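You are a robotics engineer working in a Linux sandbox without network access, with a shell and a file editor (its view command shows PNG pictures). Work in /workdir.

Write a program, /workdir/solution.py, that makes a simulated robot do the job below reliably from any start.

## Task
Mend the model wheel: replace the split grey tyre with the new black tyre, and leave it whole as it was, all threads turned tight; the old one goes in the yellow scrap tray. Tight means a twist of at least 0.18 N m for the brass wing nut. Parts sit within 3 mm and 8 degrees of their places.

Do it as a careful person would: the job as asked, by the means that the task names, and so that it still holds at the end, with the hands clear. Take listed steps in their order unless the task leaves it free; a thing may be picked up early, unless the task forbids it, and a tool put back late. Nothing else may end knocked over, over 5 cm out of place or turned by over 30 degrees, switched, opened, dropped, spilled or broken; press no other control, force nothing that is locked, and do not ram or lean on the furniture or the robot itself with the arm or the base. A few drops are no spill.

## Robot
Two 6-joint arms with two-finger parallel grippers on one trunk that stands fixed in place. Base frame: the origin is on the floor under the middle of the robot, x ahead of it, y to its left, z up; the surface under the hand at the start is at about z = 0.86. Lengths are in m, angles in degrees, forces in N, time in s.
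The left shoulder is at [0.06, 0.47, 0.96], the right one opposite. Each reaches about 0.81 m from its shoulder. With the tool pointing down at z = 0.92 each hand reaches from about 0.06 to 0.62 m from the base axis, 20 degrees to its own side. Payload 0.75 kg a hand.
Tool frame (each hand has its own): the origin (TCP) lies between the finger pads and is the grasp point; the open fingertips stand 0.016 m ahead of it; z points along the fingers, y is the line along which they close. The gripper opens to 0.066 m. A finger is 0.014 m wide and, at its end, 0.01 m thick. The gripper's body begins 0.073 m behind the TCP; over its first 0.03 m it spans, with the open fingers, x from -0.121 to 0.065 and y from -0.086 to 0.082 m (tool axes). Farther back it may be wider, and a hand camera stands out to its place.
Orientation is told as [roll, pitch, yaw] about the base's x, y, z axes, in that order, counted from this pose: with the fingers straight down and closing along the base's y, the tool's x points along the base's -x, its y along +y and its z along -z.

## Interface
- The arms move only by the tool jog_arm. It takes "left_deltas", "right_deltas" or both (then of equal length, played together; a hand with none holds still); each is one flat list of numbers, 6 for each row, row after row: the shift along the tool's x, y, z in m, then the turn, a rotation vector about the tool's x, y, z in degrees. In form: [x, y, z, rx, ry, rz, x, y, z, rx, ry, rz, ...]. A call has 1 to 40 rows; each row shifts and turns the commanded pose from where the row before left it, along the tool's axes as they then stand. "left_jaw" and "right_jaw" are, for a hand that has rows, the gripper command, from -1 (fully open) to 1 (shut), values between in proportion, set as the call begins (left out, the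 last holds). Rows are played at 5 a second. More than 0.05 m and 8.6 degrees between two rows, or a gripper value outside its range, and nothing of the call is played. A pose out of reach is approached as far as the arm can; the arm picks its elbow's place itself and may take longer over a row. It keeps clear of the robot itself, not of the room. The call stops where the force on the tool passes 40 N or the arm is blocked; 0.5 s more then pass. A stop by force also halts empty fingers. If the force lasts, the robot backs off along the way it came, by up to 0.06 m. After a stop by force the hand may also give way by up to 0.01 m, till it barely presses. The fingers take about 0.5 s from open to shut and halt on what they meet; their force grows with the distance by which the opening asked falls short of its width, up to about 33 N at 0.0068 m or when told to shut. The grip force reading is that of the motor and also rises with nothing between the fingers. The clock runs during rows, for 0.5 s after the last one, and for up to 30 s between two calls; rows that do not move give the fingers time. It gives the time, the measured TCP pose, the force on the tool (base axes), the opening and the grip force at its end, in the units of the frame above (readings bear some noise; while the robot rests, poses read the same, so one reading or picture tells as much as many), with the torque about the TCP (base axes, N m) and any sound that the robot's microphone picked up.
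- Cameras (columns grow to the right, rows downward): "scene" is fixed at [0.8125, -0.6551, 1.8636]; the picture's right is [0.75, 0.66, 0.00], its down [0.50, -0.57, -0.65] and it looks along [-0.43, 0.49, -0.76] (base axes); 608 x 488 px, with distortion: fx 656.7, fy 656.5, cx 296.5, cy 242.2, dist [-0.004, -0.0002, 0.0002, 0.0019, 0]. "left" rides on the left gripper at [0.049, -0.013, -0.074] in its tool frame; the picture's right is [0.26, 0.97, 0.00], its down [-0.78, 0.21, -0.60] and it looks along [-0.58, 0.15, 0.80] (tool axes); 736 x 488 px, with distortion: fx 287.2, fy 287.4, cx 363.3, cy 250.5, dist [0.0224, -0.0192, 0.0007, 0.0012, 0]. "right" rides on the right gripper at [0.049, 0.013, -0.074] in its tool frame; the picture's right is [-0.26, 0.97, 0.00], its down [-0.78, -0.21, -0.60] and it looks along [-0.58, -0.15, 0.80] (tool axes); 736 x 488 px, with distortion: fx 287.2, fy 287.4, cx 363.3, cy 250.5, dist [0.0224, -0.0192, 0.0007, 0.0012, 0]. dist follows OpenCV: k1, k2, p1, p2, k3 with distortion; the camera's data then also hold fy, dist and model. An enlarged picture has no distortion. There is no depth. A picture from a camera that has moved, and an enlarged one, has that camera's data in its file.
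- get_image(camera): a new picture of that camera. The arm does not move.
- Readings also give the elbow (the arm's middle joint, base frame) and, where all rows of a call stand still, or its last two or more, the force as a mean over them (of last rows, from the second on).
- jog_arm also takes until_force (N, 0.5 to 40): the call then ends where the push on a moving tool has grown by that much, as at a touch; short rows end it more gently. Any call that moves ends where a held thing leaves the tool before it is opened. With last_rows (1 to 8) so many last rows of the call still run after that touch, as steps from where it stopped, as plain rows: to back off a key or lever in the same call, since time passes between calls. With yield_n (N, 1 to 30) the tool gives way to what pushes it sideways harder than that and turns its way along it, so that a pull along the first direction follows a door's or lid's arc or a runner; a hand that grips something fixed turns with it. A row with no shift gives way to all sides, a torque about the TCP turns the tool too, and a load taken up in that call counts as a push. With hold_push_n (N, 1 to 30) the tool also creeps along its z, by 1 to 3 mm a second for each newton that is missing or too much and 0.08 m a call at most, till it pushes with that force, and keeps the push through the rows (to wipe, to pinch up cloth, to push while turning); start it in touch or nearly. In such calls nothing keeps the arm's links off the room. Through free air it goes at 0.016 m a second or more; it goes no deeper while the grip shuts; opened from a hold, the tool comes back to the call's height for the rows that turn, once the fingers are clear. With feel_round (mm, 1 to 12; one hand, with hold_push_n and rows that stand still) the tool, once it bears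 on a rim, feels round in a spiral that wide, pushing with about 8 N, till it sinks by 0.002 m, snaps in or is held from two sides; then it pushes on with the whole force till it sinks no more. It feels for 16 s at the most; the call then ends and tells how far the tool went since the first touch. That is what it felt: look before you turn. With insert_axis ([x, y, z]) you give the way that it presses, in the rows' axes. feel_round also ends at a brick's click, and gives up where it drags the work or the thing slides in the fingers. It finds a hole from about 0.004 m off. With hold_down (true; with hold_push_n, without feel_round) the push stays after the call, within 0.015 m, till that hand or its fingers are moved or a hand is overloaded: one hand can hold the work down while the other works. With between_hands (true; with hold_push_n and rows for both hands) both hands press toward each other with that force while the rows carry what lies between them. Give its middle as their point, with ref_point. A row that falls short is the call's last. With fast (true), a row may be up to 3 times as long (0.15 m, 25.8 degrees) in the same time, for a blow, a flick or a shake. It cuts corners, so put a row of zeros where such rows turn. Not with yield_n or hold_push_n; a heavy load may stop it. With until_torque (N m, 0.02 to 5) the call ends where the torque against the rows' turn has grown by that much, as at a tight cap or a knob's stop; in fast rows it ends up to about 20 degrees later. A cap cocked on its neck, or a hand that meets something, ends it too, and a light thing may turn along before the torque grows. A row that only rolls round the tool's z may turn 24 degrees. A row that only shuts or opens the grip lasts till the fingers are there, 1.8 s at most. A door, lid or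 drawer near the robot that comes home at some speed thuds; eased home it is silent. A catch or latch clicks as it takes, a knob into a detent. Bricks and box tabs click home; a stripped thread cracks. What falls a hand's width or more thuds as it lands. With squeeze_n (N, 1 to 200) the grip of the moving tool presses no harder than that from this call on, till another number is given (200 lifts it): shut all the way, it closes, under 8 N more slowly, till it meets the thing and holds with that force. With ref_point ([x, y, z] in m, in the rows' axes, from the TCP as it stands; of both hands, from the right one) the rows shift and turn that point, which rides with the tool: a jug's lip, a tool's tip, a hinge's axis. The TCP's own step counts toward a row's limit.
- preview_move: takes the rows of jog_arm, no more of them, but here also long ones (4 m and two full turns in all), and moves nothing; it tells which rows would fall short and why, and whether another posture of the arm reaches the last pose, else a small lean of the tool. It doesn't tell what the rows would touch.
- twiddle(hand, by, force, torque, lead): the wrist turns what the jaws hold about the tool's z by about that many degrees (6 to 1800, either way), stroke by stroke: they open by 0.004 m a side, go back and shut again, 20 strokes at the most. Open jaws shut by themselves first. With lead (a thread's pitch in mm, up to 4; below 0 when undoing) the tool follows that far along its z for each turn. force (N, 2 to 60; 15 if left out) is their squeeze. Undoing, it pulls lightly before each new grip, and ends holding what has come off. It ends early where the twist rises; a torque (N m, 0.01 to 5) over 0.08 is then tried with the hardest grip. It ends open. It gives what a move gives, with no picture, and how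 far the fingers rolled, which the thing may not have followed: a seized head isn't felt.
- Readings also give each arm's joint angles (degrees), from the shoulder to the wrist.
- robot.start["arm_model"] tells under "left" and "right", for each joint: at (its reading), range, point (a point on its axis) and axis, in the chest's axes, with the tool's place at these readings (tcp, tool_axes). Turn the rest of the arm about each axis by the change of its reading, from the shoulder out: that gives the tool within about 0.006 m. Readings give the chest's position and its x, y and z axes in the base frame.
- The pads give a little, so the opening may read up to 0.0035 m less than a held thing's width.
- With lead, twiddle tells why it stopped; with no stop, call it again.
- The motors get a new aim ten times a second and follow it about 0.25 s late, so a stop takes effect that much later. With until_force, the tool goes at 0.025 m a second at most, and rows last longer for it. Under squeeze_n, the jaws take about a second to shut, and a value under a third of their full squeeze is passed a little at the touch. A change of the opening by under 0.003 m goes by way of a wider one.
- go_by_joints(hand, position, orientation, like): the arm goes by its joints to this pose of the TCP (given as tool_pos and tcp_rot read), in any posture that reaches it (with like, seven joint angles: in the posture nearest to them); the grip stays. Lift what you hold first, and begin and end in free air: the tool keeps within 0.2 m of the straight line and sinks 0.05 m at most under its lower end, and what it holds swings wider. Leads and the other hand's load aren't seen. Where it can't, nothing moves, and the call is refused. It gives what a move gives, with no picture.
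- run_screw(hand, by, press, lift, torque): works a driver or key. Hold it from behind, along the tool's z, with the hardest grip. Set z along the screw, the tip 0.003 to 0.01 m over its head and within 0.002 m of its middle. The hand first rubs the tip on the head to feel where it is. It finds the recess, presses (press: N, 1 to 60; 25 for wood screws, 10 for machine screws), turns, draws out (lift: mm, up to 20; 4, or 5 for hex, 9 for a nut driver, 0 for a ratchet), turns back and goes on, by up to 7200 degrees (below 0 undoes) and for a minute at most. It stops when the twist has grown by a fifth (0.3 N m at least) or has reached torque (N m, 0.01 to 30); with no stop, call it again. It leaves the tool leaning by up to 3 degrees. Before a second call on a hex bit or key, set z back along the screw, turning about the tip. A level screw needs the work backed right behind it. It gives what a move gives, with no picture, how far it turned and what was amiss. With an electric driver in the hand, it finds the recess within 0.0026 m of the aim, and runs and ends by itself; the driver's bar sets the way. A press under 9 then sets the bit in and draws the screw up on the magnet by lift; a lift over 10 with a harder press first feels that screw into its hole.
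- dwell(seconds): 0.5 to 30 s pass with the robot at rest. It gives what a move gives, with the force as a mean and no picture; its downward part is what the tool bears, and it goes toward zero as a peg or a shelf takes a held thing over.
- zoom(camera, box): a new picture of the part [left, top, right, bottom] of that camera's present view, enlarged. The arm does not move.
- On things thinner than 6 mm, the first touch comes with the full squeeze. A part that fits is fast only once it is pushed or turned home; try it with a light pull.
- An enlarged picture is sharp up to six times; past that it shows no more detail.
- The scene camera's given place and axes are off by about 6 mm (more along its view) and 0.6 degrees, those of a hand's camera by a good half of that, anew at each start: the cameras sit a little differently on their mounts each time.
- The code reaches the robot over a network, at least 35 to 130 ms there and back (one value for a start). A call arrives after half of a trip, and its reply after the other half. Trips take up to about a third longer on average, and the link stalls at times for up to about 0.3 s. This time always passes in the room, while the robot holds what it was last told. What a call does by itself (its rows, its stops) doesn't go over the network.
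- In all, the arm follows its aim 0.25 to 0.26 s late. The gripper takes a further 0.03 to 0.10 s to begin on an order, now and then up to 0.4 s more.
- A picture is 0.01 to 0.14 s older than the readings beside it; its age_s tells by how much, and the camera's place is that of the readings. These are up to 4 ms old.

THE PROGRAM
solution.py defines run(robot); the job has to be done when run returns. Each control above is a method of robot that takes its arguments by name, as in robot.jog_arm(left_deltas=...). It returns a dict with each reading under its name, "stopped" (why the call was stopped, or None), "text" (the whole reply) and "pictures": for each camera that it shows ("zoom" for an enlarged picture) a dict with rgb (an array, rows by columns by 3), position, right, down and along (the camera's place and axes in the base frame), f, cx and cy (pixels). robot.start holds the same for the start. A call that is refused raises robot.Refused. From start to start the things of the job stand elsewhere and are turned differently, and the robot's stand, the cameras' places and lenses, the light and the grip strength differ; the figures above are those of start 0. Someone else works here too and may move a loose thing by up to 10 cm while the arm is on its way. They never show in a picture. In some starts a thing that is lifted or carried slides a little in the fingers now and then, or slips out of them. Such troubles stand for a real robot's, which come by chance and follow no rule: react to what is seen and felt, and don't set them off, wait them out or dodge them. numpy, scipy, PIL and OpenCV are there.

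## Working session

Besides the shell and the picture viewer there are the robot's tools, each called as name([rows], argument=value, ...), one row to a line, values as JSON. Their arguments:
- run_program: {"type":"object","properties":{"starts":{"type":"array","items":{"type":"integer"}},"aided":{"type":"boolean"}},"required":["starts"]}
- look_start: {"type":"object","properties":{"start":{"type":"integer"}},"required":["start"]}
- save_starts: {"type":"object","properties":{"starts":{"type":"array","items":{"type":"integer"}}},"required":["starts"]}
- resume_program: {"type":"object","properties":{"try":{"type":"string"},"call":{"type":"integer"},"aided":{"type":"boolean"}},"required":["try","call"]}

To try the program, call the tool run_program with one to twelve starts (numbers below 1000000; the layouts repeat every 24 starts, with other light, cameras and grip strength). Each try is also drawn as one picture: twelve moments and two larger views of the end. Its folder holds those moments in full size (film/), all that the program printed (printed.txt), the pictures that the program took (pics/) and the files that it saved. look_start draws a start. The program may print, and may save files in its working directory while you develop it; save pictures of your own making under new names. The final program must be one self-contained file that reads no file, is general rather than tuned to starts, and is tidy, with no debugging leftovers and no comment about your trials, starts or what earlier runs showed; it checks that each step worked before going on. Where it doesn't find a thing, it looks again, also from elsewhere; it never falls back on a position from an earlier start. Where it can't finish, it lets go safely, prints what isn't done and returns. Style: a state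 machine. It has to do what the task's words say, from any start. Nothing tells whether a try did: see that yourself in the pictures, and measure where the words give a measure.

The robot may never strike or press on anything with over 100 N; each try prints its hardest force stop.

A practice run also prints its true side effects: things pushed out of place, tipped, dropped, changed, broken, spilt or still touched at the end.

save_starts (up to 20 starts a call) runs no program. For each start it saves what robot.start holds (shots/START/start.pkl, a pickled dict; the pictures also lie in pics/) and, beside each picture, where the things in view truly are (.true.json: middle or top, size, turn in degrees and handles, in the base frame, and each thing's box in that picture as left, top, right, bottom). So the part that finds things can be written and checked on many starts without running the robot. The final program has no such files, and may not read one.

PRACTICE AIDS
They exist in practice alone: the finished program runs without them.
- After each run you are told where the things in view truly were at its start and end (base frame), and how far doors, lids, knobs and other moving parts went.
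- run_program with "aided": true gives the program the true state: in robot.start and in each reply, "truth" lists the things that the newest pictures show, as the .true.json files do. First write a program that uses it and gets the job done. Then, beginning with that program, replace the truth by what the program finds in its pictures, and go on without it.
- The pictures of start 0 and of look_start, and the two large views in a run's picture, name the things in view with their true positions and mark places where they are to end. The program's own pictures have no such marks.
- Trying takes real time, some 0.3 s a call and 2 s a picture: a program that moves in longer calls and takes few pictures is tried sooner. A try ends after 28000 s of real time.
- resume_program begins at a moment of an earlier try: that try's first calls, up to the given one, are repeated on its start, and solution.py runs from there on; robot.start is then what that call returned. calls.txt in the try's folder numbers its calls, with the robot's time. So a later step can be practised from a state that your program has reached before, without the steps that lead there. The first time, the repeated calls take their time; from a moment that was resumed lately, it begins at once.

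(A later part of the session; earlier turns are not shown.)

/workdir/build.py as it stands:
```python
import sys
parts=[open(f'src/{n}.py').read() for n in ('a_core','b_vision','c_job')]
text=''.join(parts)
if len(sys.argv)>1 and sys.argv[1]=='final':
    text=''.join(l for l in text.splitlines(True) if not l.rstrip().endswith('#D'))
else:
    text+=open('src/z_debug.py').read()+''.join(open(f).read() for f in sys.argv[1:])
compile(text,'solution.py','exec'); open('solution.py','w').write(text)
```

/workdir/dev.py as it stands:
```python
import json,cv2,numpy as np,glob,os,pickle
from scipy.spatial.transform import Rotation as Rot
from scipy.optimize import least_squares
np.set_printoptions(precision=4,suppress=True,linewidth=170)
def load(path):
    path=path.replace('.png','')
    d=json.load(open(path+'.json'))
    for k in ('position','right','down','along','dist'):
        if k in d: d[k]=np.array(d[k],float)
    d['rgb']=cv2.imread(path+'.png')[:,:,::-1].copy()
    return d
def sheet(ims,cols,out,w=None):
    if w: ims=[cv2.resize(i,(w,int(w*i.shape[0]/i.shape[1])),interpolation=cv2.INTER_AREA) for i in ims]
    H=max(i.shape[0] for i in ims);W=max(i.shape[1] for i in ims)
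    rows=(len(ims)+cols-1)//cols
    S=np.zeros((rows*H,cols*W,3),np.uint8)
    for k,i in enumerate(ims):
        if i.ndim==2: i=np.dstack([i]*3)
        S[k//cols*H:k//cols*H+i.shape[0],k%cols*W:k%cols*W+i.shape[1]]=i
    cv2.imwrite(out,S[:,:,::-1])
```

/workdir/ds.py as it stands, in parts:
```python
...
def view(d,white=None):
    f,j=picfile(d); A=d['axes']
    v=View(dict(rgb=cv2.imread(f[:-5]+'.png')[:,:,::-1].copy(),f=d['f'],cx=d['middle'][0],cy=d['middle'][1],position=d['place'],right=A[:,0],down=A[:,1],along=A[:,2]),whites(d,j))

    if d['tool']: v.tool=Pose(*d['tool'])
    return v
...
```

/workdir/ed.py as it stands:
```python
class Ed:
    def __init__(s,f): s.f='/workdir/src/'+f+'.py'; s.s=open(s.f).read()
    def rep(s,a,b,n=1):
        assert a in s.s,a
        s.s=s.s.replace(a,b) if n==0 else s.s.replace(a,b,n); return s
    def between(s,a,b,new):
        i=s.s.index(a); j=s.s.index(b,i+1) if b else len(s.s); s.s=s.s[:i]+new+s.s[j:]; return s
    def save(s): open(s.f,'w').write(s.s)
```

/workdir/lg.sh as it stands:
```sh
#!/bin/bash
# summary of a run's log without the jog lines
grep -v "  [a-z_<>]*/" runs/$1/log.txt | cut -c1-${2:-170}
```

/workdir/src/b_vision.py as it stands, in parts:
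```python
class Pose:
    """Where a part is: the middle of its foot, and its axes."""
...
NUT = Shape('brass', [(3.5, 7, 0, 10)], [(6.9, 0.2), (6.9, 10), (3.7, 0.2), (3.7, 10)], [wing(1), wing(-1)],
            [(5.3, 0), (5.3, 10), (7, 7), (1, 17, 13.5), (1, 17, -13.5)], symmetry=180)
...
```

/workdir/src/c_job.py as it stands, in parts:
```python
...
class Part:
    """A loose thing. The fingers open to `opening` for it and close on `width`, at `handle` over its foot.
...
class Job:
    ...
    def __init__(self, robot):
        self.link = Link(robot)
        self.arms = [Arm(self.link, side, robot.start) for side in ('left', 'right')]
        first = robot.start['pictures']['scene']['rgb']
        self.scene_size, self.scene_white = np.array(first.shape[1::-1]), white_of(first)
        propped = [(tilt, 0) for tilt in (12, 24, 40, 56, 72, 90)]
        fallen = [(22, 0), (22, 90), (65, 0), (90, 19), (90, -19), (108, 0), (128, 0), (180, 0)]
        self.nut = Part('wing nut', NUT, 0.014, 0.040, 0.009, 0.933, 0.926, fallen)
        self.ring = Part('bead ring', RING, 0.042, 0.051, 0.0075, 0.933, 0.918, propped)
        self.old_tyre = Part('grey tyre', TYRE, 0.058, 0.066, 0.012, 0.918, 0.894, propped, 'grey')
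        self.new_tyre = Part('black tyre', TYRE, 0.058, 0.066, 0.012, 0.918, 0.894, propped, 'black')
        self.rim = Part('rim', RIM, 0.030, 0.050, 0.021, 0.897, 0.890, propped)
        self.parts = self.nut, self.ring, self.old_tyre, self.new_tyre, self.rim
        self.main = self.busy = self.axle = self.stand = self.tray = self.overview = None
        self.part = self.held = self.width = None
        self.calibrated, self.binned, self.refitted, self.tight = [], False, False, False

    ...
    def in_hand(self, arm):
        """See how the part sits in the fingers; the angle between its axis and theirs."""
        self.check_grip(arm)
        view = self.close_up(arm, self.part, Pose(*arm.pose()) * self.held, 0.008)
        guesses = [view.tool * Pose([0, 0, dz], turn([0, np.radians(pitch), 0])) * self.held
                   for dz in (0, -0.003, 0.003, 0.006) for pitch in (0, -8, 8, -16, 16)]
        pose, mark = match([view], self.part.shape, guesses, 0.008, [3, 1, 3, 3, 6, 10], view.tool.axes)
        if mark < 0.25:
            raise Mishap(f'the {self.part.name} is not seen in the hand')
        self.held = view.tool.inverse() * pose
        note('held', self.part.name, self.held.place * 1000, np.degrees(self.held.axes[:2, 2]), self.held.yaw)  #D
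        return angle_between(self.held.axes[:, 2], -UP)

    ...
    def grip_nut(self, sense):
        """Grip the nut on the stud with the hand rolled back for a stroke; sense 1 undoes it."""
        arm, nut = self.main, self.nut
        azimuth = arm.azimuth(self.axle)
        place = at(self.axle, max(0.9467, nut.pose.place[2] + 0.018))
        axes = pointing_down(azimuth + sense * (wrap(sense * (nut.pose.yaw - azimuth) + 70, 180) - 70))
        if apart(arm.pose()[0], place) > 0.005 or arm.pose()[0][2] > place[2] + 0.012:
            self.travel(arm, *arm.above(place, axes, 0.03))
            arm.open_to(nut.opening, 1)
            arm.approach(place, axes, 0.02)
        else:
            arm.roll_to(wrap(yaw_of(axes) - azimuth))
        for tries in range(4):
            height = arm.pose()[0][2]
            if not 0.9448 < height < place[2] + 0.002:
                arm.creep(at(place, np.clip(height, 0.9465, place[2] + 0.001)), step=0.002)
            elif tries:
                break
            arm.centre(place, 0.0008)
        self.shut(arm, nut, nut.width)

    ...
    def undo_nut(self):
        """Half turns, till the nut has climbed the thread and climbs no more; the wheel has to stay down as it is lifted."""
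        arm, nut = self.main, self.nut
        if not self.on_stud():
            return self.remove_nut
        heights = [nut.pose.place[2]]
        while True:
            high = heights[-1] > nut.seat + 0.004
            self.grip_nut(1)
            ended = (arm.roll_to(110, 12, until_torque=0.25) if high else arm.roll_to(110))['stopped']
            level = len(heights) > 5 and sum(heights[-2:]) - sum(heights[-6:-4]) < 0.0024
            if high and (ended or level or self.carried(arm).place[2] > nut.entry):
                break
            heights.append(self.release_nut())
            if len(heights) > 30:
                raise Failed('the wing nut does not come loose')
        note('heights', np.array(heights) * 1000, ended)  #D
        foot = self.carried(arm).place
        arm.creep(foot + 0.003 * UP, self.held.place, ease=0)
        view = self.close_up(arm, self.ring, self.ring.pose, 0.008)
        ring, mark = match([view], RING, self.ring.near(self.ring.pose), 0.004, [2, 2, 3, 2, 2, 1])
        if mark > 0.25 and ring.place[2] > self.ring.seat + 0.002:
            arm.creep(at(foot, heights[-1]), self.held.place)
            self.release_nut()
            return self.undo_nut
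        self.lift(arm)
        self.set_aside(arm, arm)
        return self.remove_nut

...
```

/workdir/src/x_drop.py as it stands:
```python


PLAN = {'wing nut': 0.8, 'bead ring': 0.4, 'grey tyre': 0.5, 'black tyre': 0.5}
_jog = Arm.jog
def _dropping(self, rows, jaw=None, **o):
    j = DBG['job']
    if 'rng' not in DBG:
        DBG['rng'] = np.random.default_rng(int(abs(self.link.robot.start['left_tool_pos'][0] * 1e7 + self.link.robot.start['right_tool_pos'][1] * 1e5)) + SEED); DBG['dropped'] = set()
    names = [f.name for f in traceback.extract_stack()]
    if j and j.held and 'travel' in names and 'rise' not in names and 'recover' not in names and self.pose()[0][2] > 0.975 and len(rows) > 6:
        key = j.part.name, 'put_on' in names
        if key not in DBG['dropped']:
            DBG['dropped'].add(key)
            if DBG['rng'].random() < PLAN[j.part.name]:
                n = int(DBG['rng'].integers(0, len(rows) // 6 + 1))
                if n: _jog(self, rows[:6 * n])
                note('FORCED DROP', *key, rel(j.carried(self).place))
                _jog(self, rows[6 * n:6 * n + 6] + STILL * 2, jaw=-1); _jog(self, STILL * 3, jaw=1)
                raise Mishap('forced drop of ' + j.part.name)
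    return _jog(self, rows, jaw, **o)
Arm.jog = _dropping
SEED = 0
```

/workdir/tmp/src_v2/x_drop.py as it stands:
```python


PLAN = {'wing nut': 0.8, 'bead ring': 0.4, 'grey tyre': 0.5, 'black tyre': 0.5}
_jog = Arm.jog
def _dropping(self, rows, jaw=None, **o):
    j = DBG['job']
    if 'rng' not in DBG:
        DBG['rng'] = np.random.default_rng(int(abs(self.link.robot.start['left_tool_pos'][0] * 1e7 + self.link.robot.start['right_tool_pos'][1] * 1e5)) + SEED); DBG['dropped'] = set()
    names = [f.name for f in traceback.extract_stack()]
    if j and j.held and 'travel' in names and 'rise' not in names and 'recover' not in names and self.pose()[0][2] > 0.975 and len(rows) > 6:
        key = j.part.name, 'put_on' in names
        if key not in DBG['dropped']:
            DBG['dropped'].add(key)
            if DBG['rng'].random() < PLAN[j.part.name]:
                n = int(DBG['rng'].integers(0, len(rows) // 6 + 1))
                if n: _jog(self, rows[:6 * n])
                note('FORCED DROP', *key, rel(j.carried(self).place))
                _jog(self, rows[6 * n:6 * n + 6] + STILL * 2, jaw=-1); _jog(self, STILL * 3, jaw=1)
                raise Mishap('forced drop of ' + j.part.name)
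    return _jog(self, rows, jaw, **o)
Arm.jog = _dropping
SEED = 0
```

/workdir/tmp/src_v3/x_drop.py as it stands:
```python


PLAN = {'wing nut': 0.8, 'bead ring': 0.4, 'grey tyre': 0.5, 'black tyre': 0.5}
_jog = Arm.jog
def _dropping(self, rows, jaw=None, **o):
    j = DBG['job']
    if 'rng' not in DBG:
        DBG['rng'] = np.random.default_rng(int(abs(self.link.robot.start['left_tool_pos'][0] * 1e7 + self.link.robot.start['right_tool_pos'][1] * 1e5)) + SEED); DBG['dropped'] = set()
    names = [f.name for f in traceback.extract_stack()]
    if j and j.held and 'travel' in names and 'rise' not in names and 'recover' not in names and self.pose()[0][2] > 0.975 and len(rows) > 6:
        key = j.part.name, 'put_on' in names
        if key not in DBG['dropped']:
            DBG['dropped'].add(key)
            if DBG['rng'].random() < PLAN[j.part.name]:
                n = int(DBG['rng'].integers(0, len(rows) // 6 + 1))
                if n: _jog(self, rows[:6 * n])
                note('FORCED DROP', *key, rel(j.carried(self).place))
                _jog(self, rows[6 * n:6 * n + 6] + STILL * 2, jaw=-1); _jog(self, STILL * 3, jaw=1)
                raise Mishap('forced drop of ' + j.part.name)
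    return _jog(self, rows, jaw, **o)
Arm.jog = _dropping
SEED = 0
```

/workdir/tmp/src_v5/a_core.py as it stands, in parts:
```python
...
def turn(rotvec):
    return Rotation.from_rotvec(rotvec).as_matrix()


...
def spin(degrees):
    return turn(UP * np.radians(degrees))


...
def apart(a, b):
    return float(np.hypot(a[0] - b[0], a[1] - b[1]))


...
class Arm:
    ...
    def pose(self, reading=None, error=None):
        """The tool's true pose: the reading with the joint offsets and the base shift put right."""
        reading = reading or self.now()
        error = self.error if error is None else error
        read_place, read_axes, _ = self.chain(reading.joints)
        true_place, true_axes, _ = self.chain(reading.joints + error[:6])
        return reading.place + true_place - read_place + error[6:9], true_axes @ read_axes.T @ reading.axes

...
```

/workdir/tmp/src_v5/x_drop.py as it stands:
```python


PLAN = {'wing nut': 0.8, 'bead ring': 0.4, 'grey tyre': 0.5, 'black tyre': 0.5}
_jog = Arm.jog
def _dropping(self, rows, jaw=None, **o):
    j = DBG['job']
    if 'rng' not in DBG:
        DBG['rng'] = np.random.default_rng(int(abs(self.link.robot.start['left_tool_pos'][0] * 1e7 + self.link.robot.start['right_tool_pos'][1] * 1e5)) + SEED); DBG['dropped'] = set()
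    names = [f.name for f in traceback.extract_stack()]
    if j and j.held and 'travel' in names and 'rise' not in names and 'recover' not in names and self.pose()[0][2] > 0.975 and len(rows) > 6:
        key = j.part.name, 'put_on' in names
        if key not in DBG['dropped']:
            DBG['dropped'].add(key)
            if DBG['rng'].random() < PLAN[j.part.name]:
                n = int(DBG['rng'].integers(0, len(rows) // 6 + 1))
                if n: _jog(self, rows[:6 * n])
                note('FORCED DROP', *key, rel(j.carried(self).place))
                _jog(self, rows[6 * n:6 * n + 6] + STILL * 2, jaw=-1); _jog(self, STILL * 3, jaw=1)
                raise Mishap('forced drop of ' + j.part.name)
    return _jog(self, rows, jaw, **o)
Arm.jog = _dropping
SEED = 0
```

View /workdir/tmp/s.png

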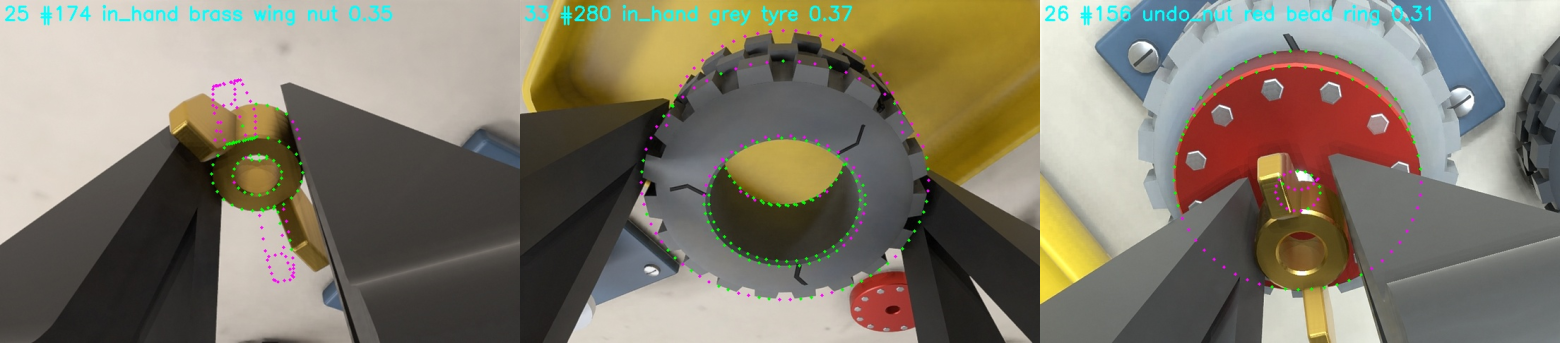

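```bash
cd /workdir && grep -h "heights" runs/038_start*/log.txt | grep -c stopped; grep -h heights runs/038_start51/log.txt | head -1 | cut -c100-220; grep "undo_nut/roll_to.*foot" runs/038_start51/log.txt | tail -1 | cut -c1-170; cat > tmp/e.py <<'E'
from ed import Ed
c=Ed('c_job')
c.rep("""        guesses = [view.tool * Pose([0, 0, dz], turn([0, np.radians(pitch), 0])) * self.held
                   for dz in (0, -0.003, 0.003, 0.006) for pitch in (0, -8, 8, -16, 16)]
""","""        yaws = range(-30, 31, 15) if self.part.shape.symmetry else [0]
        guesses = [view.tool * Pose([0, 0, dz], turn([0, np.radians(pitch), 0]) @ spin(yaw)) * self.held
                   for dz, pitch, yaw in product((0, -0.003, 0.003, 0.006), (0, -8, 8, -16, 16), yaws)]
""")
c.rep("Part('wing nut', NUT, 0.014, 0.040,","Part('wing nut', NUT, 0.014, 0.045,")
c.rep("""        if apart(arm.pose()[0], place) > 0.005 or arm.pose()[0][2] > place[2] + 0.012:
""","""        here = Pose(*arm.pose())
        if apart(here.place, place) > 0.005 or here.place[2] > place[2] + 0.012 or here.tilt < 177:
""")
c.rep("if mark > 0.25 and ring.place[2]","if mark > 0.2 and ring.place[2]")
c.save()
E
PYTHONPATH=. python3 tmp/e.py && python3 build.py src/x_drop.py
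```

```text
0

#156   _run_code/undo_nut/roll_to r foot=[  0.1   1.1 933. ] lean=[-1.4  0.3] roll=110 aim=[0.2 0.6 3.4] gap=12.8 F=[ 0.7 -0.3 -0.1] Tz=0.0  
```

run_program(starts=[1,6,8,11,13,17,20,23], aided=true)

```text
start 1: the program ran to its end; ended at 1154 s after 982 calls; force stops 0; side effects: none; picture: runs/039_start1/film.png
truly, at the start (base frame, m): new black tyre middle [0.342, -0.13, 0.872], turned -162.0 degrees; red bead ring middle [0.4, -0.07, 0.922], turned -90.0 degrees; brass wing nut middle [0.4, -0.07, 0.935], turned -90.0 degrees; split grey tyre middle [0.4, -0.07, 0.906], turned -90.0 degrees; yellow scrap tray top [0.419, 0.062, 0.864], turned -99.0 degrees; yellow scrap tray middle [0.419, 0.062, 0.872], turned -99.0 degrees; failed grey print with shifted layers middle [0.556, -0.169, 0.867], turned 164.0 degrees; right catch of the spare battery middle [0.596, -0.05, 0.919], slid to -0.0 (shut 0.0, open 0.003); battery charger plug middle [0.65, 0.148, 0.96], turned 0.0 degrees; spare drill battery middle [0.63, -0.05, 0.918], turned 0.0 degrees; battery charger cord middle [0.625, 0.09, 0.874]; battery charger middle [0.63, -0.07, 0.884], turned 0.0 degrees; wooden backing block middle [0.65, -0.29, 0.879], turned 94.0 degrees
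truly, at the end (base frame, m): new black tyre middle [0.4, -0.07, 0.906], turned -120.0 degrees; red bead ring middle [0.4, -0.07, 0.922], turned -45.0 degrees; brass wing nut middle [0.4, -0.07, 0.934], turned -31.0 degrees; split grey tyre middle [0.42, 0.069, 0.876], turned 51.0 degrees; yellow scrap tray top [0.42, 0.069, 0.864], turned -99.0 degrees; white USB test lamp middle [0.597, -0.519, 0.864], turned 105.0 degrees; yellow scrap tray middle [0.42, 0.069, 0.872], turned -99.0 degrees; failed grey print with shifted layers middle [0.556, -0.169, 0.867], turned 164.0 degrees
truly, parts that move: right catch of the spare battery slides from 0 (shut) to 3 (open) mm: -0 at the start, -0 to -0 on the way, -0 at the end
Mishap: forced drop of bead ring
Mishap: forced drop of grey tyre
Mishap: forced drop of bead ring
Mishap: forced drop of wing nut
Done: the new tyre is on, the wing nut is tight and the old tyre is in the tray.

start 6: the program ran to its end; ended at 1029 s after 895 calls; force stops 0; side effects: cw tyre old was dropped, not set down; picture: runs/039_start6/film.png
truly, at the start (base frame, m): new black tyre middle [0.353, -0.015, 0.872], turned -162.0 degrees; red bead ring middle [0.4, 0.08, 0.922], turned -90.0 degrees; brass wing nut middle [0.4, 0.08, 0.935], turned -90.0 degrees; split grey tyre middle [0.4, 0.08, 0.906], turned -90.0 degrees; yellow scrap tray top [0.36, 0.198, 0.864], turned -77.0 degrees; yellow scrap tray middle [0.36, 0.198, 0.872], turned -77.0 degrees; right catch of the spare battery middle [0.596, 0.1, 0.919], slid to -0.0 (shut 0.0, open 0.003); failed grey print with shifted layers middle [0.556, -0.019, 0.867], turned 164.0 degrees; battery charger plug middle [0.65, 0.298, 0.96], turned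 0.0 degrees; spare drill battery middle [0.63, 0.1, 0.918], turned 0.0 degrees; battery charger cord middle [0.625, 0.24, 0.874]; battery charger middle [0.63, 0.08, 0.884], turned 0.0 degrees; wooden backing block middle [0.65, -0.14, 0.879], turned 94.0 degrees
truly, at the end (base frame, m): new black tyre middle [0.4, 0.08, 0.906], turned -153.0 degrees; red bead ring middle [0.4, 0.08, 0.922], turned -84.0 degrees; brass wing nut middle [0.4, 0.08, 0.934], turned -132.0 degrees; split grey tyre middle [0.362, 0.194, 0.876], turned -111.0 degrees; yellow scrap tray top [0.36, 0.198, 0.864], turned -77.0 degrees; yellow scrap tray middle [0.36, 0.198, 0.872], turned -77.0 degrees; white USB test lamp middle [0.597, -0.369, 0.864], turned 105.0 degrees; battery charger plug middle [0.65, 0.298, 0.96], turned 0.0 degrees; battery charger cord middle [0.625, 0.24, 0.874]
truly, parts that move: right catch of the spare battery slides from 0 (shut) to 3 (open) mm: -0 at the start, -0 to -0 on the way, -0 at the end
Mishap: forced drop of bead ring
Mishap: forced drop of grey tyre
Mishap: forced drop of black tyre
Mishap: forced drop of wing nut
Mishap: stopped in row 5 (left hand): the held thing left the tool; the commanded pose is now the measured one
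Done: the new tyre is on, the wing nut is tight and the old tyre is in the tray.

start 8: the program ran to its end; ended at 1112 s after 1046 calls; force stops 0; side effects: none; picture: runs/039_start8/film.png
truly, at the start (base frame, m): new black tyre middle [0.376, -0.134, 0.872], turned 82.0 degrees; red bead ring middle [0.45, -0.12, 0.922], turned -90.0 degrees; brass wing nut middle [0.45, -0.12, 0.935], turned -90.0 degrees; split grey tyre middle [0.45, -0.12, 0.906], turned -90.0 degrees; yellow scrap tray top [0.466, 0.066, 0.864], turned -89.0 degrees; yellow scrap tray middle [0.466, 0.066, 0.872], turned -89.0 degrees; failed grey print with shifted layers middle [0.606, -0.219, 0.867], turned 164.0 degrees; right catch of the spare battery middle [0.646, -0.1, 0.919], slid to -0.0 (shut 0.0, open 0.003); spare drill battery middle [0.68, -0.1, 0.918], turned 0.0 degrees; battery charger plug middle [0.7, 0.098, 0.96], turned 0.0 degrees; battery charger middle [0.68, -0.12, 0.884], turned 0.0 degrees
truly, at the end (base frame, m): new black tyre middle [0.451, -0.12, 0.906], turned 116.0 degrees; red bead ring middle [0.45, -0.119, 0.922], turned 55.0 degrees; brass wing nut middle [0.45, -0.12, 0.934], turned 140.0 degrees; split grey tyre middle [0.467, 0.074, 0.876], turned 8.0 degrees; yellow scrap tray top [0.467, 0.074, 0.864], turned -91.0 degrees; failed grey print with shifted layers middle [0.606, -0.219, 0.867], turned 164.0 degrees; white USB test lamp middle [0.647, -0.569, 0.864], turned 105.0 degrees
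truly, parts that move: right catch of the spare battery slides from 0 (shut) to 3 (open) mm: -0 at the start, -0 to -0 on the way, -0 at the end
Mishap: forced drop of wing nut
Mishap: stopped in row 5 (right hand): the held thing left the tool; the commanded pose is now the measured one
Mishap: forced drop of grey tyre
Mishap: forced drop of black tyre
Mishap: forced drop of bead ring
Mishap: forced drop of wing nut
Done: the new tyre is on, the wing nut is tight and the old tyre is in the tray.

start 11: the program ran to its end; ended at 1091 s after 994 calls; force stops 0; side effects: none; picture: runs/039_start11/film.png
truly, at the start (base frame, m): new black tyre middle [0.464, -0.068, 0.872], turned -61.0 degrees; red bead ring middle [0.4, 0.03, 0.922], turned -90.0 degrees; brass wing nut middle [0.4, 0.03, 0.935], turned -90.0 degrees; split grey tyre middle [0.4, 0.03, 0.906], turned -90.0 degrees; yellow scrap tray top [0.384, 0.152, 0.864], turned -112.0 degrees; yellow scrap tray middle [0.384, 0.152, 0.872], turned -112.0 degrees; failed grey print with shifted layers middle [0.556, -0.069, 0.867], turned 164.0 degrees; right catch of the spare battery middle [0.596, 0.05, 0.919], slid to -0.0 (shut 0.0, open 0.003); spare drill battery middle [0.63, 0.05, 0.918], turned 0.0 degrees; battery charger plug middle [0.65, 0.248, 0.96], turned 0.0 degrees; battery charger cord middle [0.625, 0.19, 0.874]; battery charger middle [0.63, 0.03, 0.884], turned 0.0 degrees
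truly, at the end (base frame, m): new black tyre middle [0.4, 0.031, 0.906], turned 72.0 degrees; red bead ring middle [0.4, 0.031, 0.922], turned -66.0 degrees; brass wing nut middle [0.4, 0.03, 0.934], turned -129.0 degrees; split grey tyre middle [0.388, 0.154, 0.876], turned 171.0 degrees; yellow scrap tray top [0.386, 0.152, 0.864], turned -111.0 degrees; yellow scrap tray middle [0.386, 0.152, 0.872], turned -111.0 degrees; white USB test lamp middle [0.597, -0.419, 0.864], turned 105.0 degrees; battery charger plug middle [0.65, 0.248, 0.96], turned 0.0 degrees
truly, parts that move: right catch of the spare battery slides from 0 (shut) to 3 (open) mm: -0 at the start, -0 to -0 on the way, -0 at the end
Mishap: forced drop of grey tyre
Mishap: forced drop of black tyre
Mishap: forced drop of black tyre
Mishap: forced drop of bead ring
Done: the new tyre is on, the wing nut is tight and the old tyre is in the tray.

start 13: the program ran to its end; ended at 1597 s after 1061 calls; force stops 0; side effects: cw tyre old was dropped, not set down; picture: runs/039_start13/film.png
truly, at the start (base frame, m): new black tyre middle [0.42, -0.136, 0.872], turned 12.0 degrees; red bead ring middle [0.4, -0.07, 0.922], turned -90.0 degrees; brass wing nut middle [0.4, -0.07, 0.935], turned -90.0 degrees; split grey tyre middle [0.4, -0.07, 0.906], turned -90.0 degrees; yellow scrap tray top [0.45, 0.079, 0.864], turned -87.0 degrees; yellow scrap tray middle [0.45, 0.079, 0.872], turned -87.0 degrees; failed grey print with shifted layers middle [0.556, -0.169, 0.867], turned 164.0 degrees; right catch of the spare battery middle [0.597, -0.05, 0.919], slid to -0.0 (shut 0.0, open 0.003); battery charger plug middle [0.65, 0.148, 0.96], turned 0.0 degrees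; spare drill battery middle [0.63, -0.05, 0.918], turned 0.0 degrees; battery charger cord middle [0.625, 0.09, 0.874]; battery charger middle [0.63, -0.07, 0.884], turned 0.0 degrees; wooden backing block middle [0.65, -0.29, 0.879], turned 94.0 degrees
truly, at the end (base frame, m): new black tyre middle [0.42, -0.136, 0.872], turned 12.0 degrees; red bead ring middle [0.369, -0.207, 0.864], turned -60.0 degrees; brass wing nut middle [0.373, -0.111, 0.87], turned 38.0 degrees; split grey tyre middle [0.285, 0.122, 0.872], turned -71.0 degrees; yellow scrap tray top [0.45, 0.079, 0.864], turned -87.0 degrees; white USB test lamp middle [0.597, -0.519, 0.864], turned 105.0 degrees; silver wheel rim middle [0.4, -0.07, 0.911], turned -56.0 degrees; failed grey print with shifted layers middle [0.556, -0.169, 0.867], turned 164.0 degrees; wooden backing block middle [0.65, -0.29, 0.879], turned 94.0 degrees; yellow scrap tray middle [0.45, 0.079, 0.872], turned -87.0 degrees
truly, parts that move: right catch of the spare battery slides from 0 (shut) to 3 (open) mm: -0 at the start, -0 to -0 on the way, -0 at the end
Mishap: forced drop of wing nut
Mishap: forced drop of grey tyre
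Mishap: the grey tyre is not to be found
Mishap: the grey tyre is not to be found
Mishap: the grey tyre is not to be found
Mishap: the grey tyre is not to be found
Mishap: the grey tyre is not to be found
Mishap: the grey tyre is not to be found
Mishap: the grey tyre is not to be found
Mishap: the grey tyre is not to be found
Mishap: the grey tyre is not to be found
Mishap: the grey tyre is not to be found
Mishap: the grey tyre is not to be found
Not done: "scrap tyre" and the steps after it; the grey tyre is not to be found

start 17: the program ran to its end; ended at 1018 s after 910 calls; force stops 0; side effects: none; picture: runs/039_start17/film.png
truly, at the start (base frame, m): new black tyre middle [0.329, -0.082, 0.872], turned 108.0 degrees; red bead ring middle [0.4, -0.07, 0.922], turned -90.0 degrees; brass wing nut middle [0.4, -0.07, 0.935], turned -90.0 degrees; split grey tyre middle [0.4, -0.07, 0.906], turned -90.0 degrees; yellow scrap tray top [0.46, 0.096, 0.864], turned -68.0 degrees; yellow scrap tray middle [0.46, 0.096, 0.872], turned -68.0 degrees; failed grey print with shifted layers middle [0.556, -0.169, 0.867], turned 164.0 degrees; spare drill battery middle [0.63, -0.05, 0.918], turned 0.0 degrees; battery charger plug middle [0.65, 0.148, 0.96], turned 0.0 degrees; battery charger middle [0.63, -0.07, 0.884], turned 0.0 degrees; battery charger cord middle [0.625, 0.09, 0.874]; wooden backing block middle [0.65, -0.29, 0.879], turned 94.0 degrees
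truly, at the end (base frame, m): new black tyre middle [0.4, -0.07, 0.906], turned 109.0 degrees; red bead ring middle [0.4, -0.07, 0.922], turned -64.0 degrees; brass wing nut middle [0.4, -0.07, 0.934], turned -32.0 degrees; split grey tyre middle [0.467, 0.085, 0.876], turned -12.0 degrees; yellow scrap tray top [0.46, 0.095, 0.864], turned -68.0 degrees; white USB test lamp middle [0.597, -0.519, 0.864], turned 105.0 degrees; failed grey print with shifted layers middle [0.556, -0.169, 0.867], turned 164.0 degrees; wooden backing block middle [0.65, -0.29, 0.879], turned 94.0 degrees; yellow scrap tray middle [0.46, 0.095, 0.872], turned -68.0 degrees
truly, parts that move: right catch of the spare battery slides from 0 (shut) to 3 (open) mm: -0 at the start, -0 to -0 on the way, -0 at the end
Mishap: forced drop of grey tyre
Mishap: forced drop of wing nut
Done: the new tyre is on, the wing nut is tight and the old tyre is in the tray.

start 20: the program ran to its end; ended at 762 s after 722 calls; force stops 0; side effects: none; picture: runs/039_start20/film.png
truly, at the start (base frame, m): new black tyre middle [0.469, -0.015, 0.872], turned 165.0 degrees; red bead ring middle [0.4, 0.08, 0.922], turned -90.0 degrees; brass wing nut middle [0.4, 0.08, 0.935], turned -90.0 degrees; split grey tyre middle [0.4, 0.08, 0.906], turned -90.0 degrees; yellow scrap tray top [0.432, 0.205, 0.864], turned -79.0 degrees; yellow scrap tray middle [0.432, 0.205, 0.872], turned -79.0 degrees; right catch of the spare battery middle [0.596, 0.1, 0.919], slid to -0.0 (shut 0.0, open 0.003); failed grey print with shifted layers middle [0.556, -0.019, 0.867], turned 164.0 degrees; spare drill battery middle [0.63, 0.1, 0.918], turned 0.0 degrees; battery charger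 plug middle [0.65, 0.298, 0.96], turned 0.0 degrees; battery charger cord middle [0.625, 0.24, 0.874]; battery charger middle [0.63, 0.08, 0.884], turned 0.0 degrees; left catch of the spare battery middle [0.664, 0.1, 0.919], slid to -0.0 (shut 0.0, open 0.003); wooden backing block middle [0.65, -0.14, 0.879], turned 94.0 degrees
truly, at the end (base frame, m): new black tyre middle [0.4, 0.081, 0.906], turned 155.0 degrees; red bead ring middle [0.401, 0.08, 0.922], turned -151.0 degrees; brass wing nut middle [0.373, 0.139, 0.866], turned 117.0 degrees; split grey tyre middle [0.435, 0.21, 0.876], turned -45.0 degrees; yellow scrap tray top [0.432, 0.205, 0.864], turned -79.0 degrees; yellow scrap tray middle [0.432, 0.205, 0.872], turned -79.0 degrees; white USB test lamp middle [0.597, -0.369, 0.864], turned 105.0 degrees; battery charger plug middle [0.65, 0.298, 0.96], turned 0.0 degrees; silver wheel rim middle [0.4, 0.08, 0.911], turned -60.0 degrees; battery charger cord middle [0.625, 0.24, 0.874]
truly, parts that move: right catch of the spare battery slides from 0 (shut) to 3 (open) mm: -0 at the start, -0 to -0 on the way, -0 at the end; left catch of the spare battery slides from 0 (shut) to 3 (open) mm: -0 at the start, -0 to -0 on the way, -0 at the end
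Mishap: forced drop of wing nut
Mishap: forced drop of black tyre
Mishap: forced drop of bead ring
Mishap: no hand can get at the wing nut
Mishap: no hand can get at the wing nut
Mishap: no hand can get at the wing nut
Mishap: no hand can get at the wing nut
Mishap: no hand can get at the wing nut
Mishap: no hand can get at the wing nut
Mishap: no hand can get at the wing nut
Mishap: no hand can get at the wing nut
Mishap: no hand can get at the wing nut
Mishap: no hand can get at the wing nut
Not done: "start nut" and the steps after it; no hand can get at the wing nut

start 23: the program ran to its end; ended at 1104 s after 799 calls; force stops 0; side effects: cw ring on the floor; picture: runs/039_start23/film.png
truly, at the start (base frame, m): new black tyre middle [0.419, -0.053, 0.872], turned 41.0 degrees; red bead ring middle [0.45, 0.08, 0.922], turned -90.0 degrees; brass wing nut middle [0.45, 0.08, 0.935], turned -90.0 degrees; split grey tyre middle [0.45, 0.08, 0.906], turned -90.0 degrees; yellow scrap tray top [0.494, 0.198, 0.864], turned -86.0 degrees; yellow scrap tray middle [0.494, 0.198, 0.872], turned -86.0 degrees; right catch of the spare battery middle [0.646, 0.1, 0.919], slid to -0.0 (shut 0.0, open 0.003); failed grey print with shifted layers middle [0.606, -0.019, 0.867], turned 164.0 degrees; spare drill battery middle [0.68, 0.1, 0.918], turned 0.0 degrees; battery charger plug middle [0.7, 0.298, 0.96], turned 0.0 degrees; battery charger cord middle [0.675, 0.24, 0.874]; battery charger middle [0.68, 0.08, 0.884], turned 0.0 degrees
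truly, at the end (base frame, m): new black tyre middle [0.419, -0.053, 0.872], turned 41.0 degrees; red bead ring middle [-1.676, -0.564, 0.021], turned -108.0 degrees; brass wing nut middle [0.369, 0.015, 0.868], turned -130.0 degrees; split grey tyre middle [0.45, 0.08, 0.906], turned -58.0 degrees; yellow scrap tray top [0.495, 0.198, 0.864], turned -86.0 degrees; yellow scrap tray middle [0.495, 0.198, 0.872], turned -86.0 degrees; white USB test lamp middle [0.647, -0.369, 0.864], turned 105.0 degrees; silver wheel rim middle [0.45, 0.08, 0.911], turned -58.0 degrees; battery charger plug middle [0.7, 0.298, 0.96], turned 0.0 degrees
truly, parts that move: right catch of the spare battery slides from 0 (shut) to 3 (open) mm: -0 at the start, -0 to -0 on the way, -0 at the end; left catch of the spare battery slides from 0 (shut) to 3 (open) mm: -0 at the start, -0 to -0 on the way, -0 at the end
Mishap: forced drop of wing nut
Mishap: forced drop of bead ring
Mishap: the bead ring is not to be found
Mishap: the bead ring is not to be found
Mishap: the bead ring is not to be found
Mishap: the bead ring is not to be found
Mishap: the bead ring is not to be found
Mishap: the bead ring is not to be found
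Mishap: the bead ring is not to be found
Mishap: the bead ring is not to be found
Mishap: the bead ring is not to be found
Mishap: the bead ring is not to be found
Mishap: the bead ring is not to be found
Not done: "remove ring" and the steps after it; the bead ring is not to be found
```

```bash
cd /workdir; ./lg.sh 039_start6 150 | grep -A16 "FORCED DROP grey" | head -24; ./lg.sh 039_start6 150 | grep -B5 -A4 "held thing"; echo; ./lg.sh 039_start13 150 | grep -A22 "FORCED DROP grey"; echo;  ./lg.sh 039_start20 150 | grep -A4 "FORCED DROP wing"; ./lg.sh 039_start20 150 | grep -B4 "no hand" | head -12; ./lg.sh 039_start23 150 | grep -B2 "FORCED DROP bead"
```

```text
#301 FORCED DROP grey tyre False [-48.3 110.  986.9]
#303 MISHAP forced drop of grey tyre
#305 == scrap_tyre call 305 t=364 real=482
#308 SEE34 search grey tyre [-48.7 110.7 864.3] tilt 0.4 yaw -1 m=0.53 | true [-48.  111.  864.1] tilt 0 yaw -54.0
#311 grasp grey tyre left square_grasps roll 58.4 lean [-0. -0.] cost 28.5
#316 SEE35 spot grey tyre [-48.1 110.8 864.5] tilt 0.5 yaw -1 m=0.53 | true [-48.  111.  864.1] tilt 0 yaw -54.0
#316 grasp grey tyre left square_grasps roll 58.3 lean [-0. -0.] cost 28.9
#337 SEE36 in_hand grey tyre [-49.9 113.4 879.6] tilt 1.4 yaw -6 m=0.56 | true [-50.  114.  879.1] tilt 1 yaw -54.0
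#337 held grey tyre [-0.2  0.2 20.6] [-1.4 -1.1] -158.9
#343 tray [-38.8 115.4 860. ] 15.0 0.95 [-40. 118. 872.]
#347 SEE37 in_hand grey tyre [-37.1 115.  899. ] tilt 5.3 yaw -61 m=0.59 | true [-37.  115.  899.1] tilt 6 yaw -111.0
#347 held grey tyre [-0.4  0.2 20.8] [-1.1 -1.3] -161.4
#361 let go grey tyre tilt 1.1699
#363 SEE38 spot grey tyre [-37.8 114.4 864.7] tilt 0.3 yaw -60 m=0.56 | true [-38.  114.  864.1] tilt 0 yaw -111.0
#363 == scrap_tyre call 363 t=417 real=568
#363 == fit_tyre call 363 t=417 real=568
#368 SEE39 spot rim [  0.5  -0.2 889.4] tilt 0.4 yaw -0 m=0.71 | true [  0.    0.  889.5] tilt 0 yaw -59.0
#636 SEE55 in_hand brass wing nut [ 95.4  67.9 876.1] tilt 88.2 yaw -149 m=0.63 | true [ 96.   67.  876.6] tilt 88 yaw 30.0
#636 held wing nut [13.1  0.4 12.7] [-57.3  -1.4] 91.0
#640 spot [0.086 0.062 0.05 ] 0.0524 0.0417 0.1027
#644 SEE56 in_hand brass wing nut [ 87.3  59.5 911.2] tilt 44.4 yaw 1 m=0.72 | true [ 87.   61.  910.6] tilt 46 yaw 179.0
#644 held wing nut [13.5  0.7 12.7] [-57.2  -2.3] 91.6
#661 MISHAP stopped in row 5 (left hand): the held thing left the tool; the commanded pose is now the measured one
#665 == start_nut call 665 t=728 real=1012
#669 SEE57 search brass wing nut [ 88.2  77.4 857.4] tilt 2.2 yaw 53 m=0.69 | true [ 88.   78.  859.6] tilt 0 yaw -126.0
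#672 grasp wing nut left square_grasps roll 88.9 lean [-0. -0.] cost 6.6
#677 SEE58 spot brass wing nut [ 88.3  79.  858.7] tilt 2.2 yaw 54 m=0.65 | true [ 88.   78.  859.6] tilt 0 yaw -126.0

#275 FORCED DROP grey tyre False [-27.9  31.4 980.1]
#277 MISHAP forced drop of grey tyre
#279 == scrap_tyre call 279 t=334 real=444
#282 SEE31 search grey tyre [-33.9  19.4 885.2] tilt 76.6 yaw -180 m=0.05 | true [-115.   192.   860.1] tilt 0 yaw -71.0
#286 SEE32 search grey tyre [ -3.7 -21.3 910.6] tilt 91.4 yaw 46 m=0.10 | true [-115.   192.   860.1] tilt 0 yaw -71.0
#290 SEE33 search grey tyre [ 20.6 -65.6 859.7] tilt 0.3 yaw 0 m=0.64 | true [-115.   192.   860.1] tilt 0 yaw -71.0
#292 SEE34 search grey tyre [  2.1   4.8 883.8] tilt 72.5 yaw -43 m=0.16 | true [-115.   192.   860.1] tilt 0 yaw -71.0
#294 SEE35 search grey tyre [209.7 271.9 876.3] tilt 90.4 yaw -133 m=0.07 | true [-115.   192.   860.1] tilt 0 yaw -71.0
#296 SEE36 search grey tyre [268.   75.1 864.5] tilt 13.9 yaw 62 m=0.16 | true [-115.   192.   860.1] tilt 0 yaw -71.0
#300 SEE37 search grey tyre [ 21.3 -65.9 856.6] tilt 0.6 yaw -3 m=0.60 | true [-115.   192.   860.1] tilt 0 yaw -71.0
#301 SEE38 search grey tyre [ 10.4   8.7 871.2] tilt 26.5 yaw -60 m=0.15 | true [-115.   192.   860.1] tilt 0 yaw -71.0
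#302 SEE39 search grey tyre [164.3 289.5 876.7] tilt 89.8 yaw -165 m=0.15 | true [-115.   192.   860.1] tilt 0 yaw -71.0
#303 SEE40 search grey tyre [165.2 -99.1 885.2] tilt 73.2 yaw 164 m=0.15 | true [-115.   192.   860.1] tilt 0 yaw -71.0
#307 SEE41 search grey tyre [ 20.5 -65.3 860.4] tilt 0.3 yaw -0 m=0.61 | true [-115.   192.   860.1] tilt 0 yaw -71.0
#311 SEE42 search grey tyre [-10.4  -6.  871.7] tilt 39.5 yaw 133 m=0.18 | true [-115.   192.   860.1] tilt 0 yaw -71.0
#315 SEE43 search grey tyre [148.5 -83.7 886.1] tilt 56.6 yaw 75 m=0.13 | true [-115.   192.   860.1] tilt 0 yaw -71.0
#319 SEE44 search grey tyre [ 13.8 -11.  908.4] tilt 24.5 yaw -133 m=0.12 | true [-115.   192.   860.1] tilt 0 yaw -71.0
#323 SEE45 search grey tyre [ 20.2 -66.2 859.7] tilt 0.2 yaw 0 m=0.63 | true [-115.   192.   860.1] tilt 0 yaw -71.0
#325 SEE46 search grey tyre [ -8.1  -0.1 875.5] tilt 56.8 yaw 117 m=0.19 | true [-115.   192.   860.1] tilt 0 yaw -71.0
#327 SEE47 search grey tyre [ -4.2 141.8 875. ] tilt 73.2 yaw -75 m=0.09 | true [-115.   192.   860.1] tilt 0 yaw -71.0
#329 SEE48 search grey tyre [-96.5 -61.5 883.5] tilt 89.7 yaw -151 m=0.10 | true [-115.   192.   860.1] tilt 0 yaw -71.0
#333 SEE49 search grey tyre [ -0.6   1.2 905.4] tilt 38.9 yaw -167 m=0.26 | true [-115.   192.   860.1] tilt 0 yaw -71.0
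#337 SEE50 search grey tyre [ 20.7 -66.  860.1] tilt 0.3 yaw -0 m=0.58 | true [-115.   192.   860.1] tilt 0 yaw -71.0

#169 FORCED DROP wing nut False [-65.4  56.2 976.7]
#171 MISHAP forced drop of wing nut
#173 == undo_nut call 173 t=236 real=337
#177 SEE27 search brass wing nut [-34.3  67.9 867.5] tilt 65.4 yaw 74 m=0.22 | true [-27.   59.  857.6] tilt 128 yaw 117.0
#181 SEE28 search brass wing nut [-21.5  15.6 924.4] tilt 72.9 yaw 63 m=0.06 | true [-27.   59.  857.6] tilt 128 yaw 117.0
#637 came to 0.9179
#641 SEE61 spot red bead ring [  0.4   0.4 918.3] tilt 0.3 yaw 16 m=0.70 | true [  1.    0.  918.1] tilt 0 yaw -151.0
#641 == fit_ring call 641 t=666 real=1004
#641 == start_nut call 641 t=666 real=1004
#644 MISHAP no hand can get at the wing nut
#647 == start_nut call 647 t=672 real=1013
#651 SEE62 search brass wing nut [-26.1  59.6 853.6] tilt 126.3 yaw 116 m=0.61 | true [-27.   59.  857.6] tilt 128 yaw 117.0
#654 MISHAP no hand can get at the wing nut
#656 == start_nut call 656 t=683 real=1032
#659 SEE63 search brass wing nut [-26.2  59.7 854.5] tilt 127.8 yaw 116 m=0.58 | true [-27.   59.  857.6] tilt 128 yaw 117.0
#662 MISHAP no hand can get at the wing nut
#664 == start_nut call 664 t=692 real=1048
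#272 grasp bead ring left square_grasps roll 0.8328 lean [-0. -0.] cost 5.9
#309 spot [-0.076  0.214  0.05 ] 0.0552 0.202 0.056
#310 FORCED DROP bead ring False [ -6.3  18.9 964.9]
```

```bash
cd /workdir && python3 - <<'E'
import cv2,glob
from dev import sheet
a=cv2.imread(sorted(glob.glob('runs/039_start13/film/*'))[-3])[:,:,::-1]
print(sorted(glob.glob('runs/039_start13/film/*'))[-4:])
b=cv2.imread(sorted(glob.glob('runs/039_start20/see*.jpg'))[-1])[:,:,::-1]
sheet([a,b],2,'tmp/s.png',700)
E
```

```text
['runs/039_start13/film/08_881s.png', 'runs/039_start13/film/09_1088s.png', 'runs/039_start13/film/10_1353s.png', 'runs/039_start13/film/11_1597s.png']
```

View /workdir/tmp/s.png

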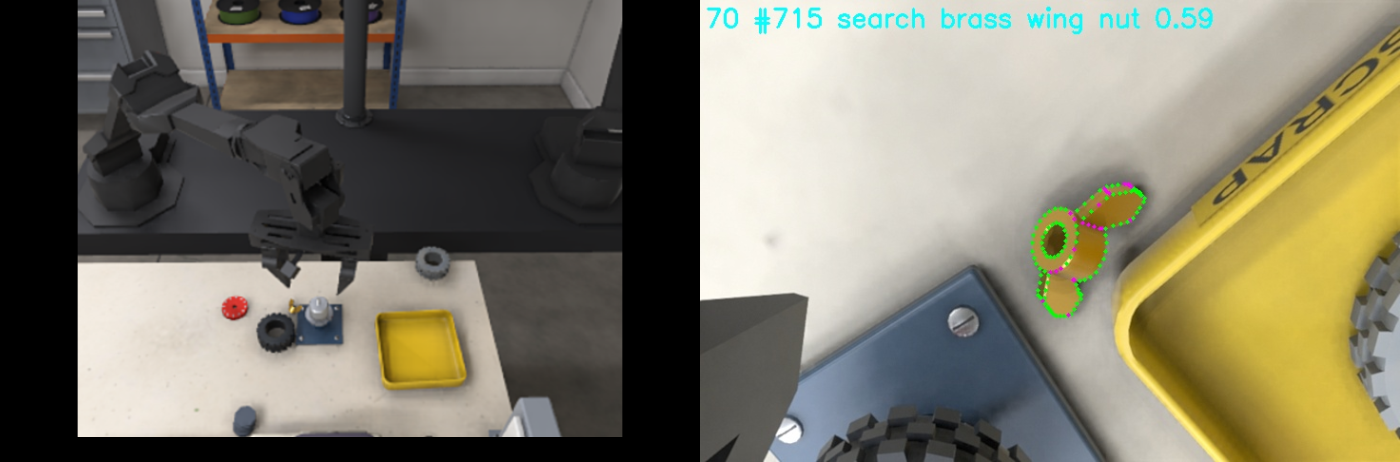

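```bash
cd /workdir && for s in 1 8 11 17; do ./lg.sh 039_start$s 150 | grep -A3 "FORCED DROP grey" | grep -v "==\|MISHAP"; done; ls runs/039_start20/*.pkl | grep state | tail -3; ls runs/039_start20/pics | tail -8 | tr '\n' ' '; ls runs/039_start13/pics | sed -n '72,100p' | grep png | tr '\n' ' '; cat t28.py | head -30
```

```text
#305 FORCED DROP grey tyre False [ -0.2  19.4 985. ]
#312 SEE34 search grey tyre [ -4.2  24.  878.6] tilt 74.3 yaw 27 m=0.12 | true [  7.  141.  864.1] tilt 180 yaw 54.0
#324 FORCED DROP grey tyre False [  1.4  -0.5 970.6]
#332 SEE36 search grey tyre [-17.5   4.7 903.6] tilt 93.3 yaw 135 m=0.12 | true [-19.   76.  860.1] tilt 180 yaw 59.0
#323 FORCED DROP grey tyre False [-16.5  69.6 972.7]
#330 SEE35 search grey tyre [-15.8  67.7 883.9] tilt 53.9 yaw 12 m=0.10 | true [-17.  147.  864.1] tilt 180 yaw -99.0
#308 FORCED DROP grey tyre False [-14.8  17.4 977.6]
#316 SEE39 search grey tyre [-50.9  49.3 866.2] tilt 18.8 yaw -121 m=0.26 | true [-53.   51.  863.1] tilt 7 yaw -62.0
runs/039_start20/state696.pkl
runs/039_start20/state704.pkl
runs/039_start20/state712.pkl
762_zoom.json 762_zoom.png 767_zoom.json 767_zoom.png 768_zoom.json 768_zoom.png 770_zoom.json 770_zoom.png 1044_zoom.png 1046_zoom.png 104_zoom.png 1050_zoom.png 1056_zoom.png 1060_zoom.png 1062_zoom.png 1064_zoom.png 1066_zoom.png 1068_zoom.png 1070_zoom.png 1074_zoom.png 1075_zoom.png 1076_zoom.png 1077_zoom.png from ds import *
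st=pickle.load(open('shots/0/start.pkl','rb'))
class L: reply=st
a=Arm(L,'right',st)
print(st['arm_model']['right']['range'])
now=a.now()
def ik(place,axes,q):
    R0=a.chain(now.joints)[1].T@now.axes
    for _ in range(200):
        p,R,J=a.chain(q); e=np.r_[place-p,0.2*rotvec_of(axes@(R@R0).T)]
        Jn=np.array([np.r_[a.chain(q+1e-4*s)[0]-p,0.2*rotvec_of(a.chain(q+1e-4*s)[1]@R.T)] for s in np.eye(6)]).T/1e-4
        d=np.linalg.solve(Jn.T@Jn+1e-5*np.eye(6),Jn.T@e); q=q+d*min(1,0.2/np.abs(d).max())
        if np.linalg.norm(e)<1e-4: break
    return q,np.linalg.norm(e)
for dist in (0.38,0.47,0.55):
  p=at(a.shoulder+dist*along(40),0.875)
  for out,side in ((0,0),(-10,0),(-20,0),(-30,0),(-40,0),(20,0),(30,0),(40,0),(50,0),(0,15),(0,30),(0,45),(20,20),(30,17),(45,17),(30,35),(-20,30)):
    ax=turn(np.radians(-along(130)*out+along(40)*side))@pointing_down(40)
    q,e=ik(p,ax,now.joints); J=a.chain(q)[2]
    M=np.degrees(np.linalg.inv(J[:,[0,1,4]])[2]@np.c_[along(40),along(130),UP])/1000
    print(dist,out,side,np.degrees(q).round(),f'e={e:.4f}','wrist deg/mm',[round(float(m),2) for m in M])
print([ (round(a.bend(at(a.shoulder+d*along(40),0.875),pointing_down(40,l)))) for d in (.38,.47,.55) for l in (-10,0,30,50)])
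q,e=ik(at(a.shoulder+.3*along(40),0.95),pointing_down(40),now.joints); J=a.chain(q)[2]; print([abs(np.linalg.det(J[:,[0,1,t]])) for t in (4,2)])
q,e=ik(at(a.shoulder+.45*along(40),0.95),pointing_down(40,30),now.joints); J=a.chain(q)[2]; print([abs(np.linalg.det(J[:,[0,1,t]])) for t in (4,2)])
```

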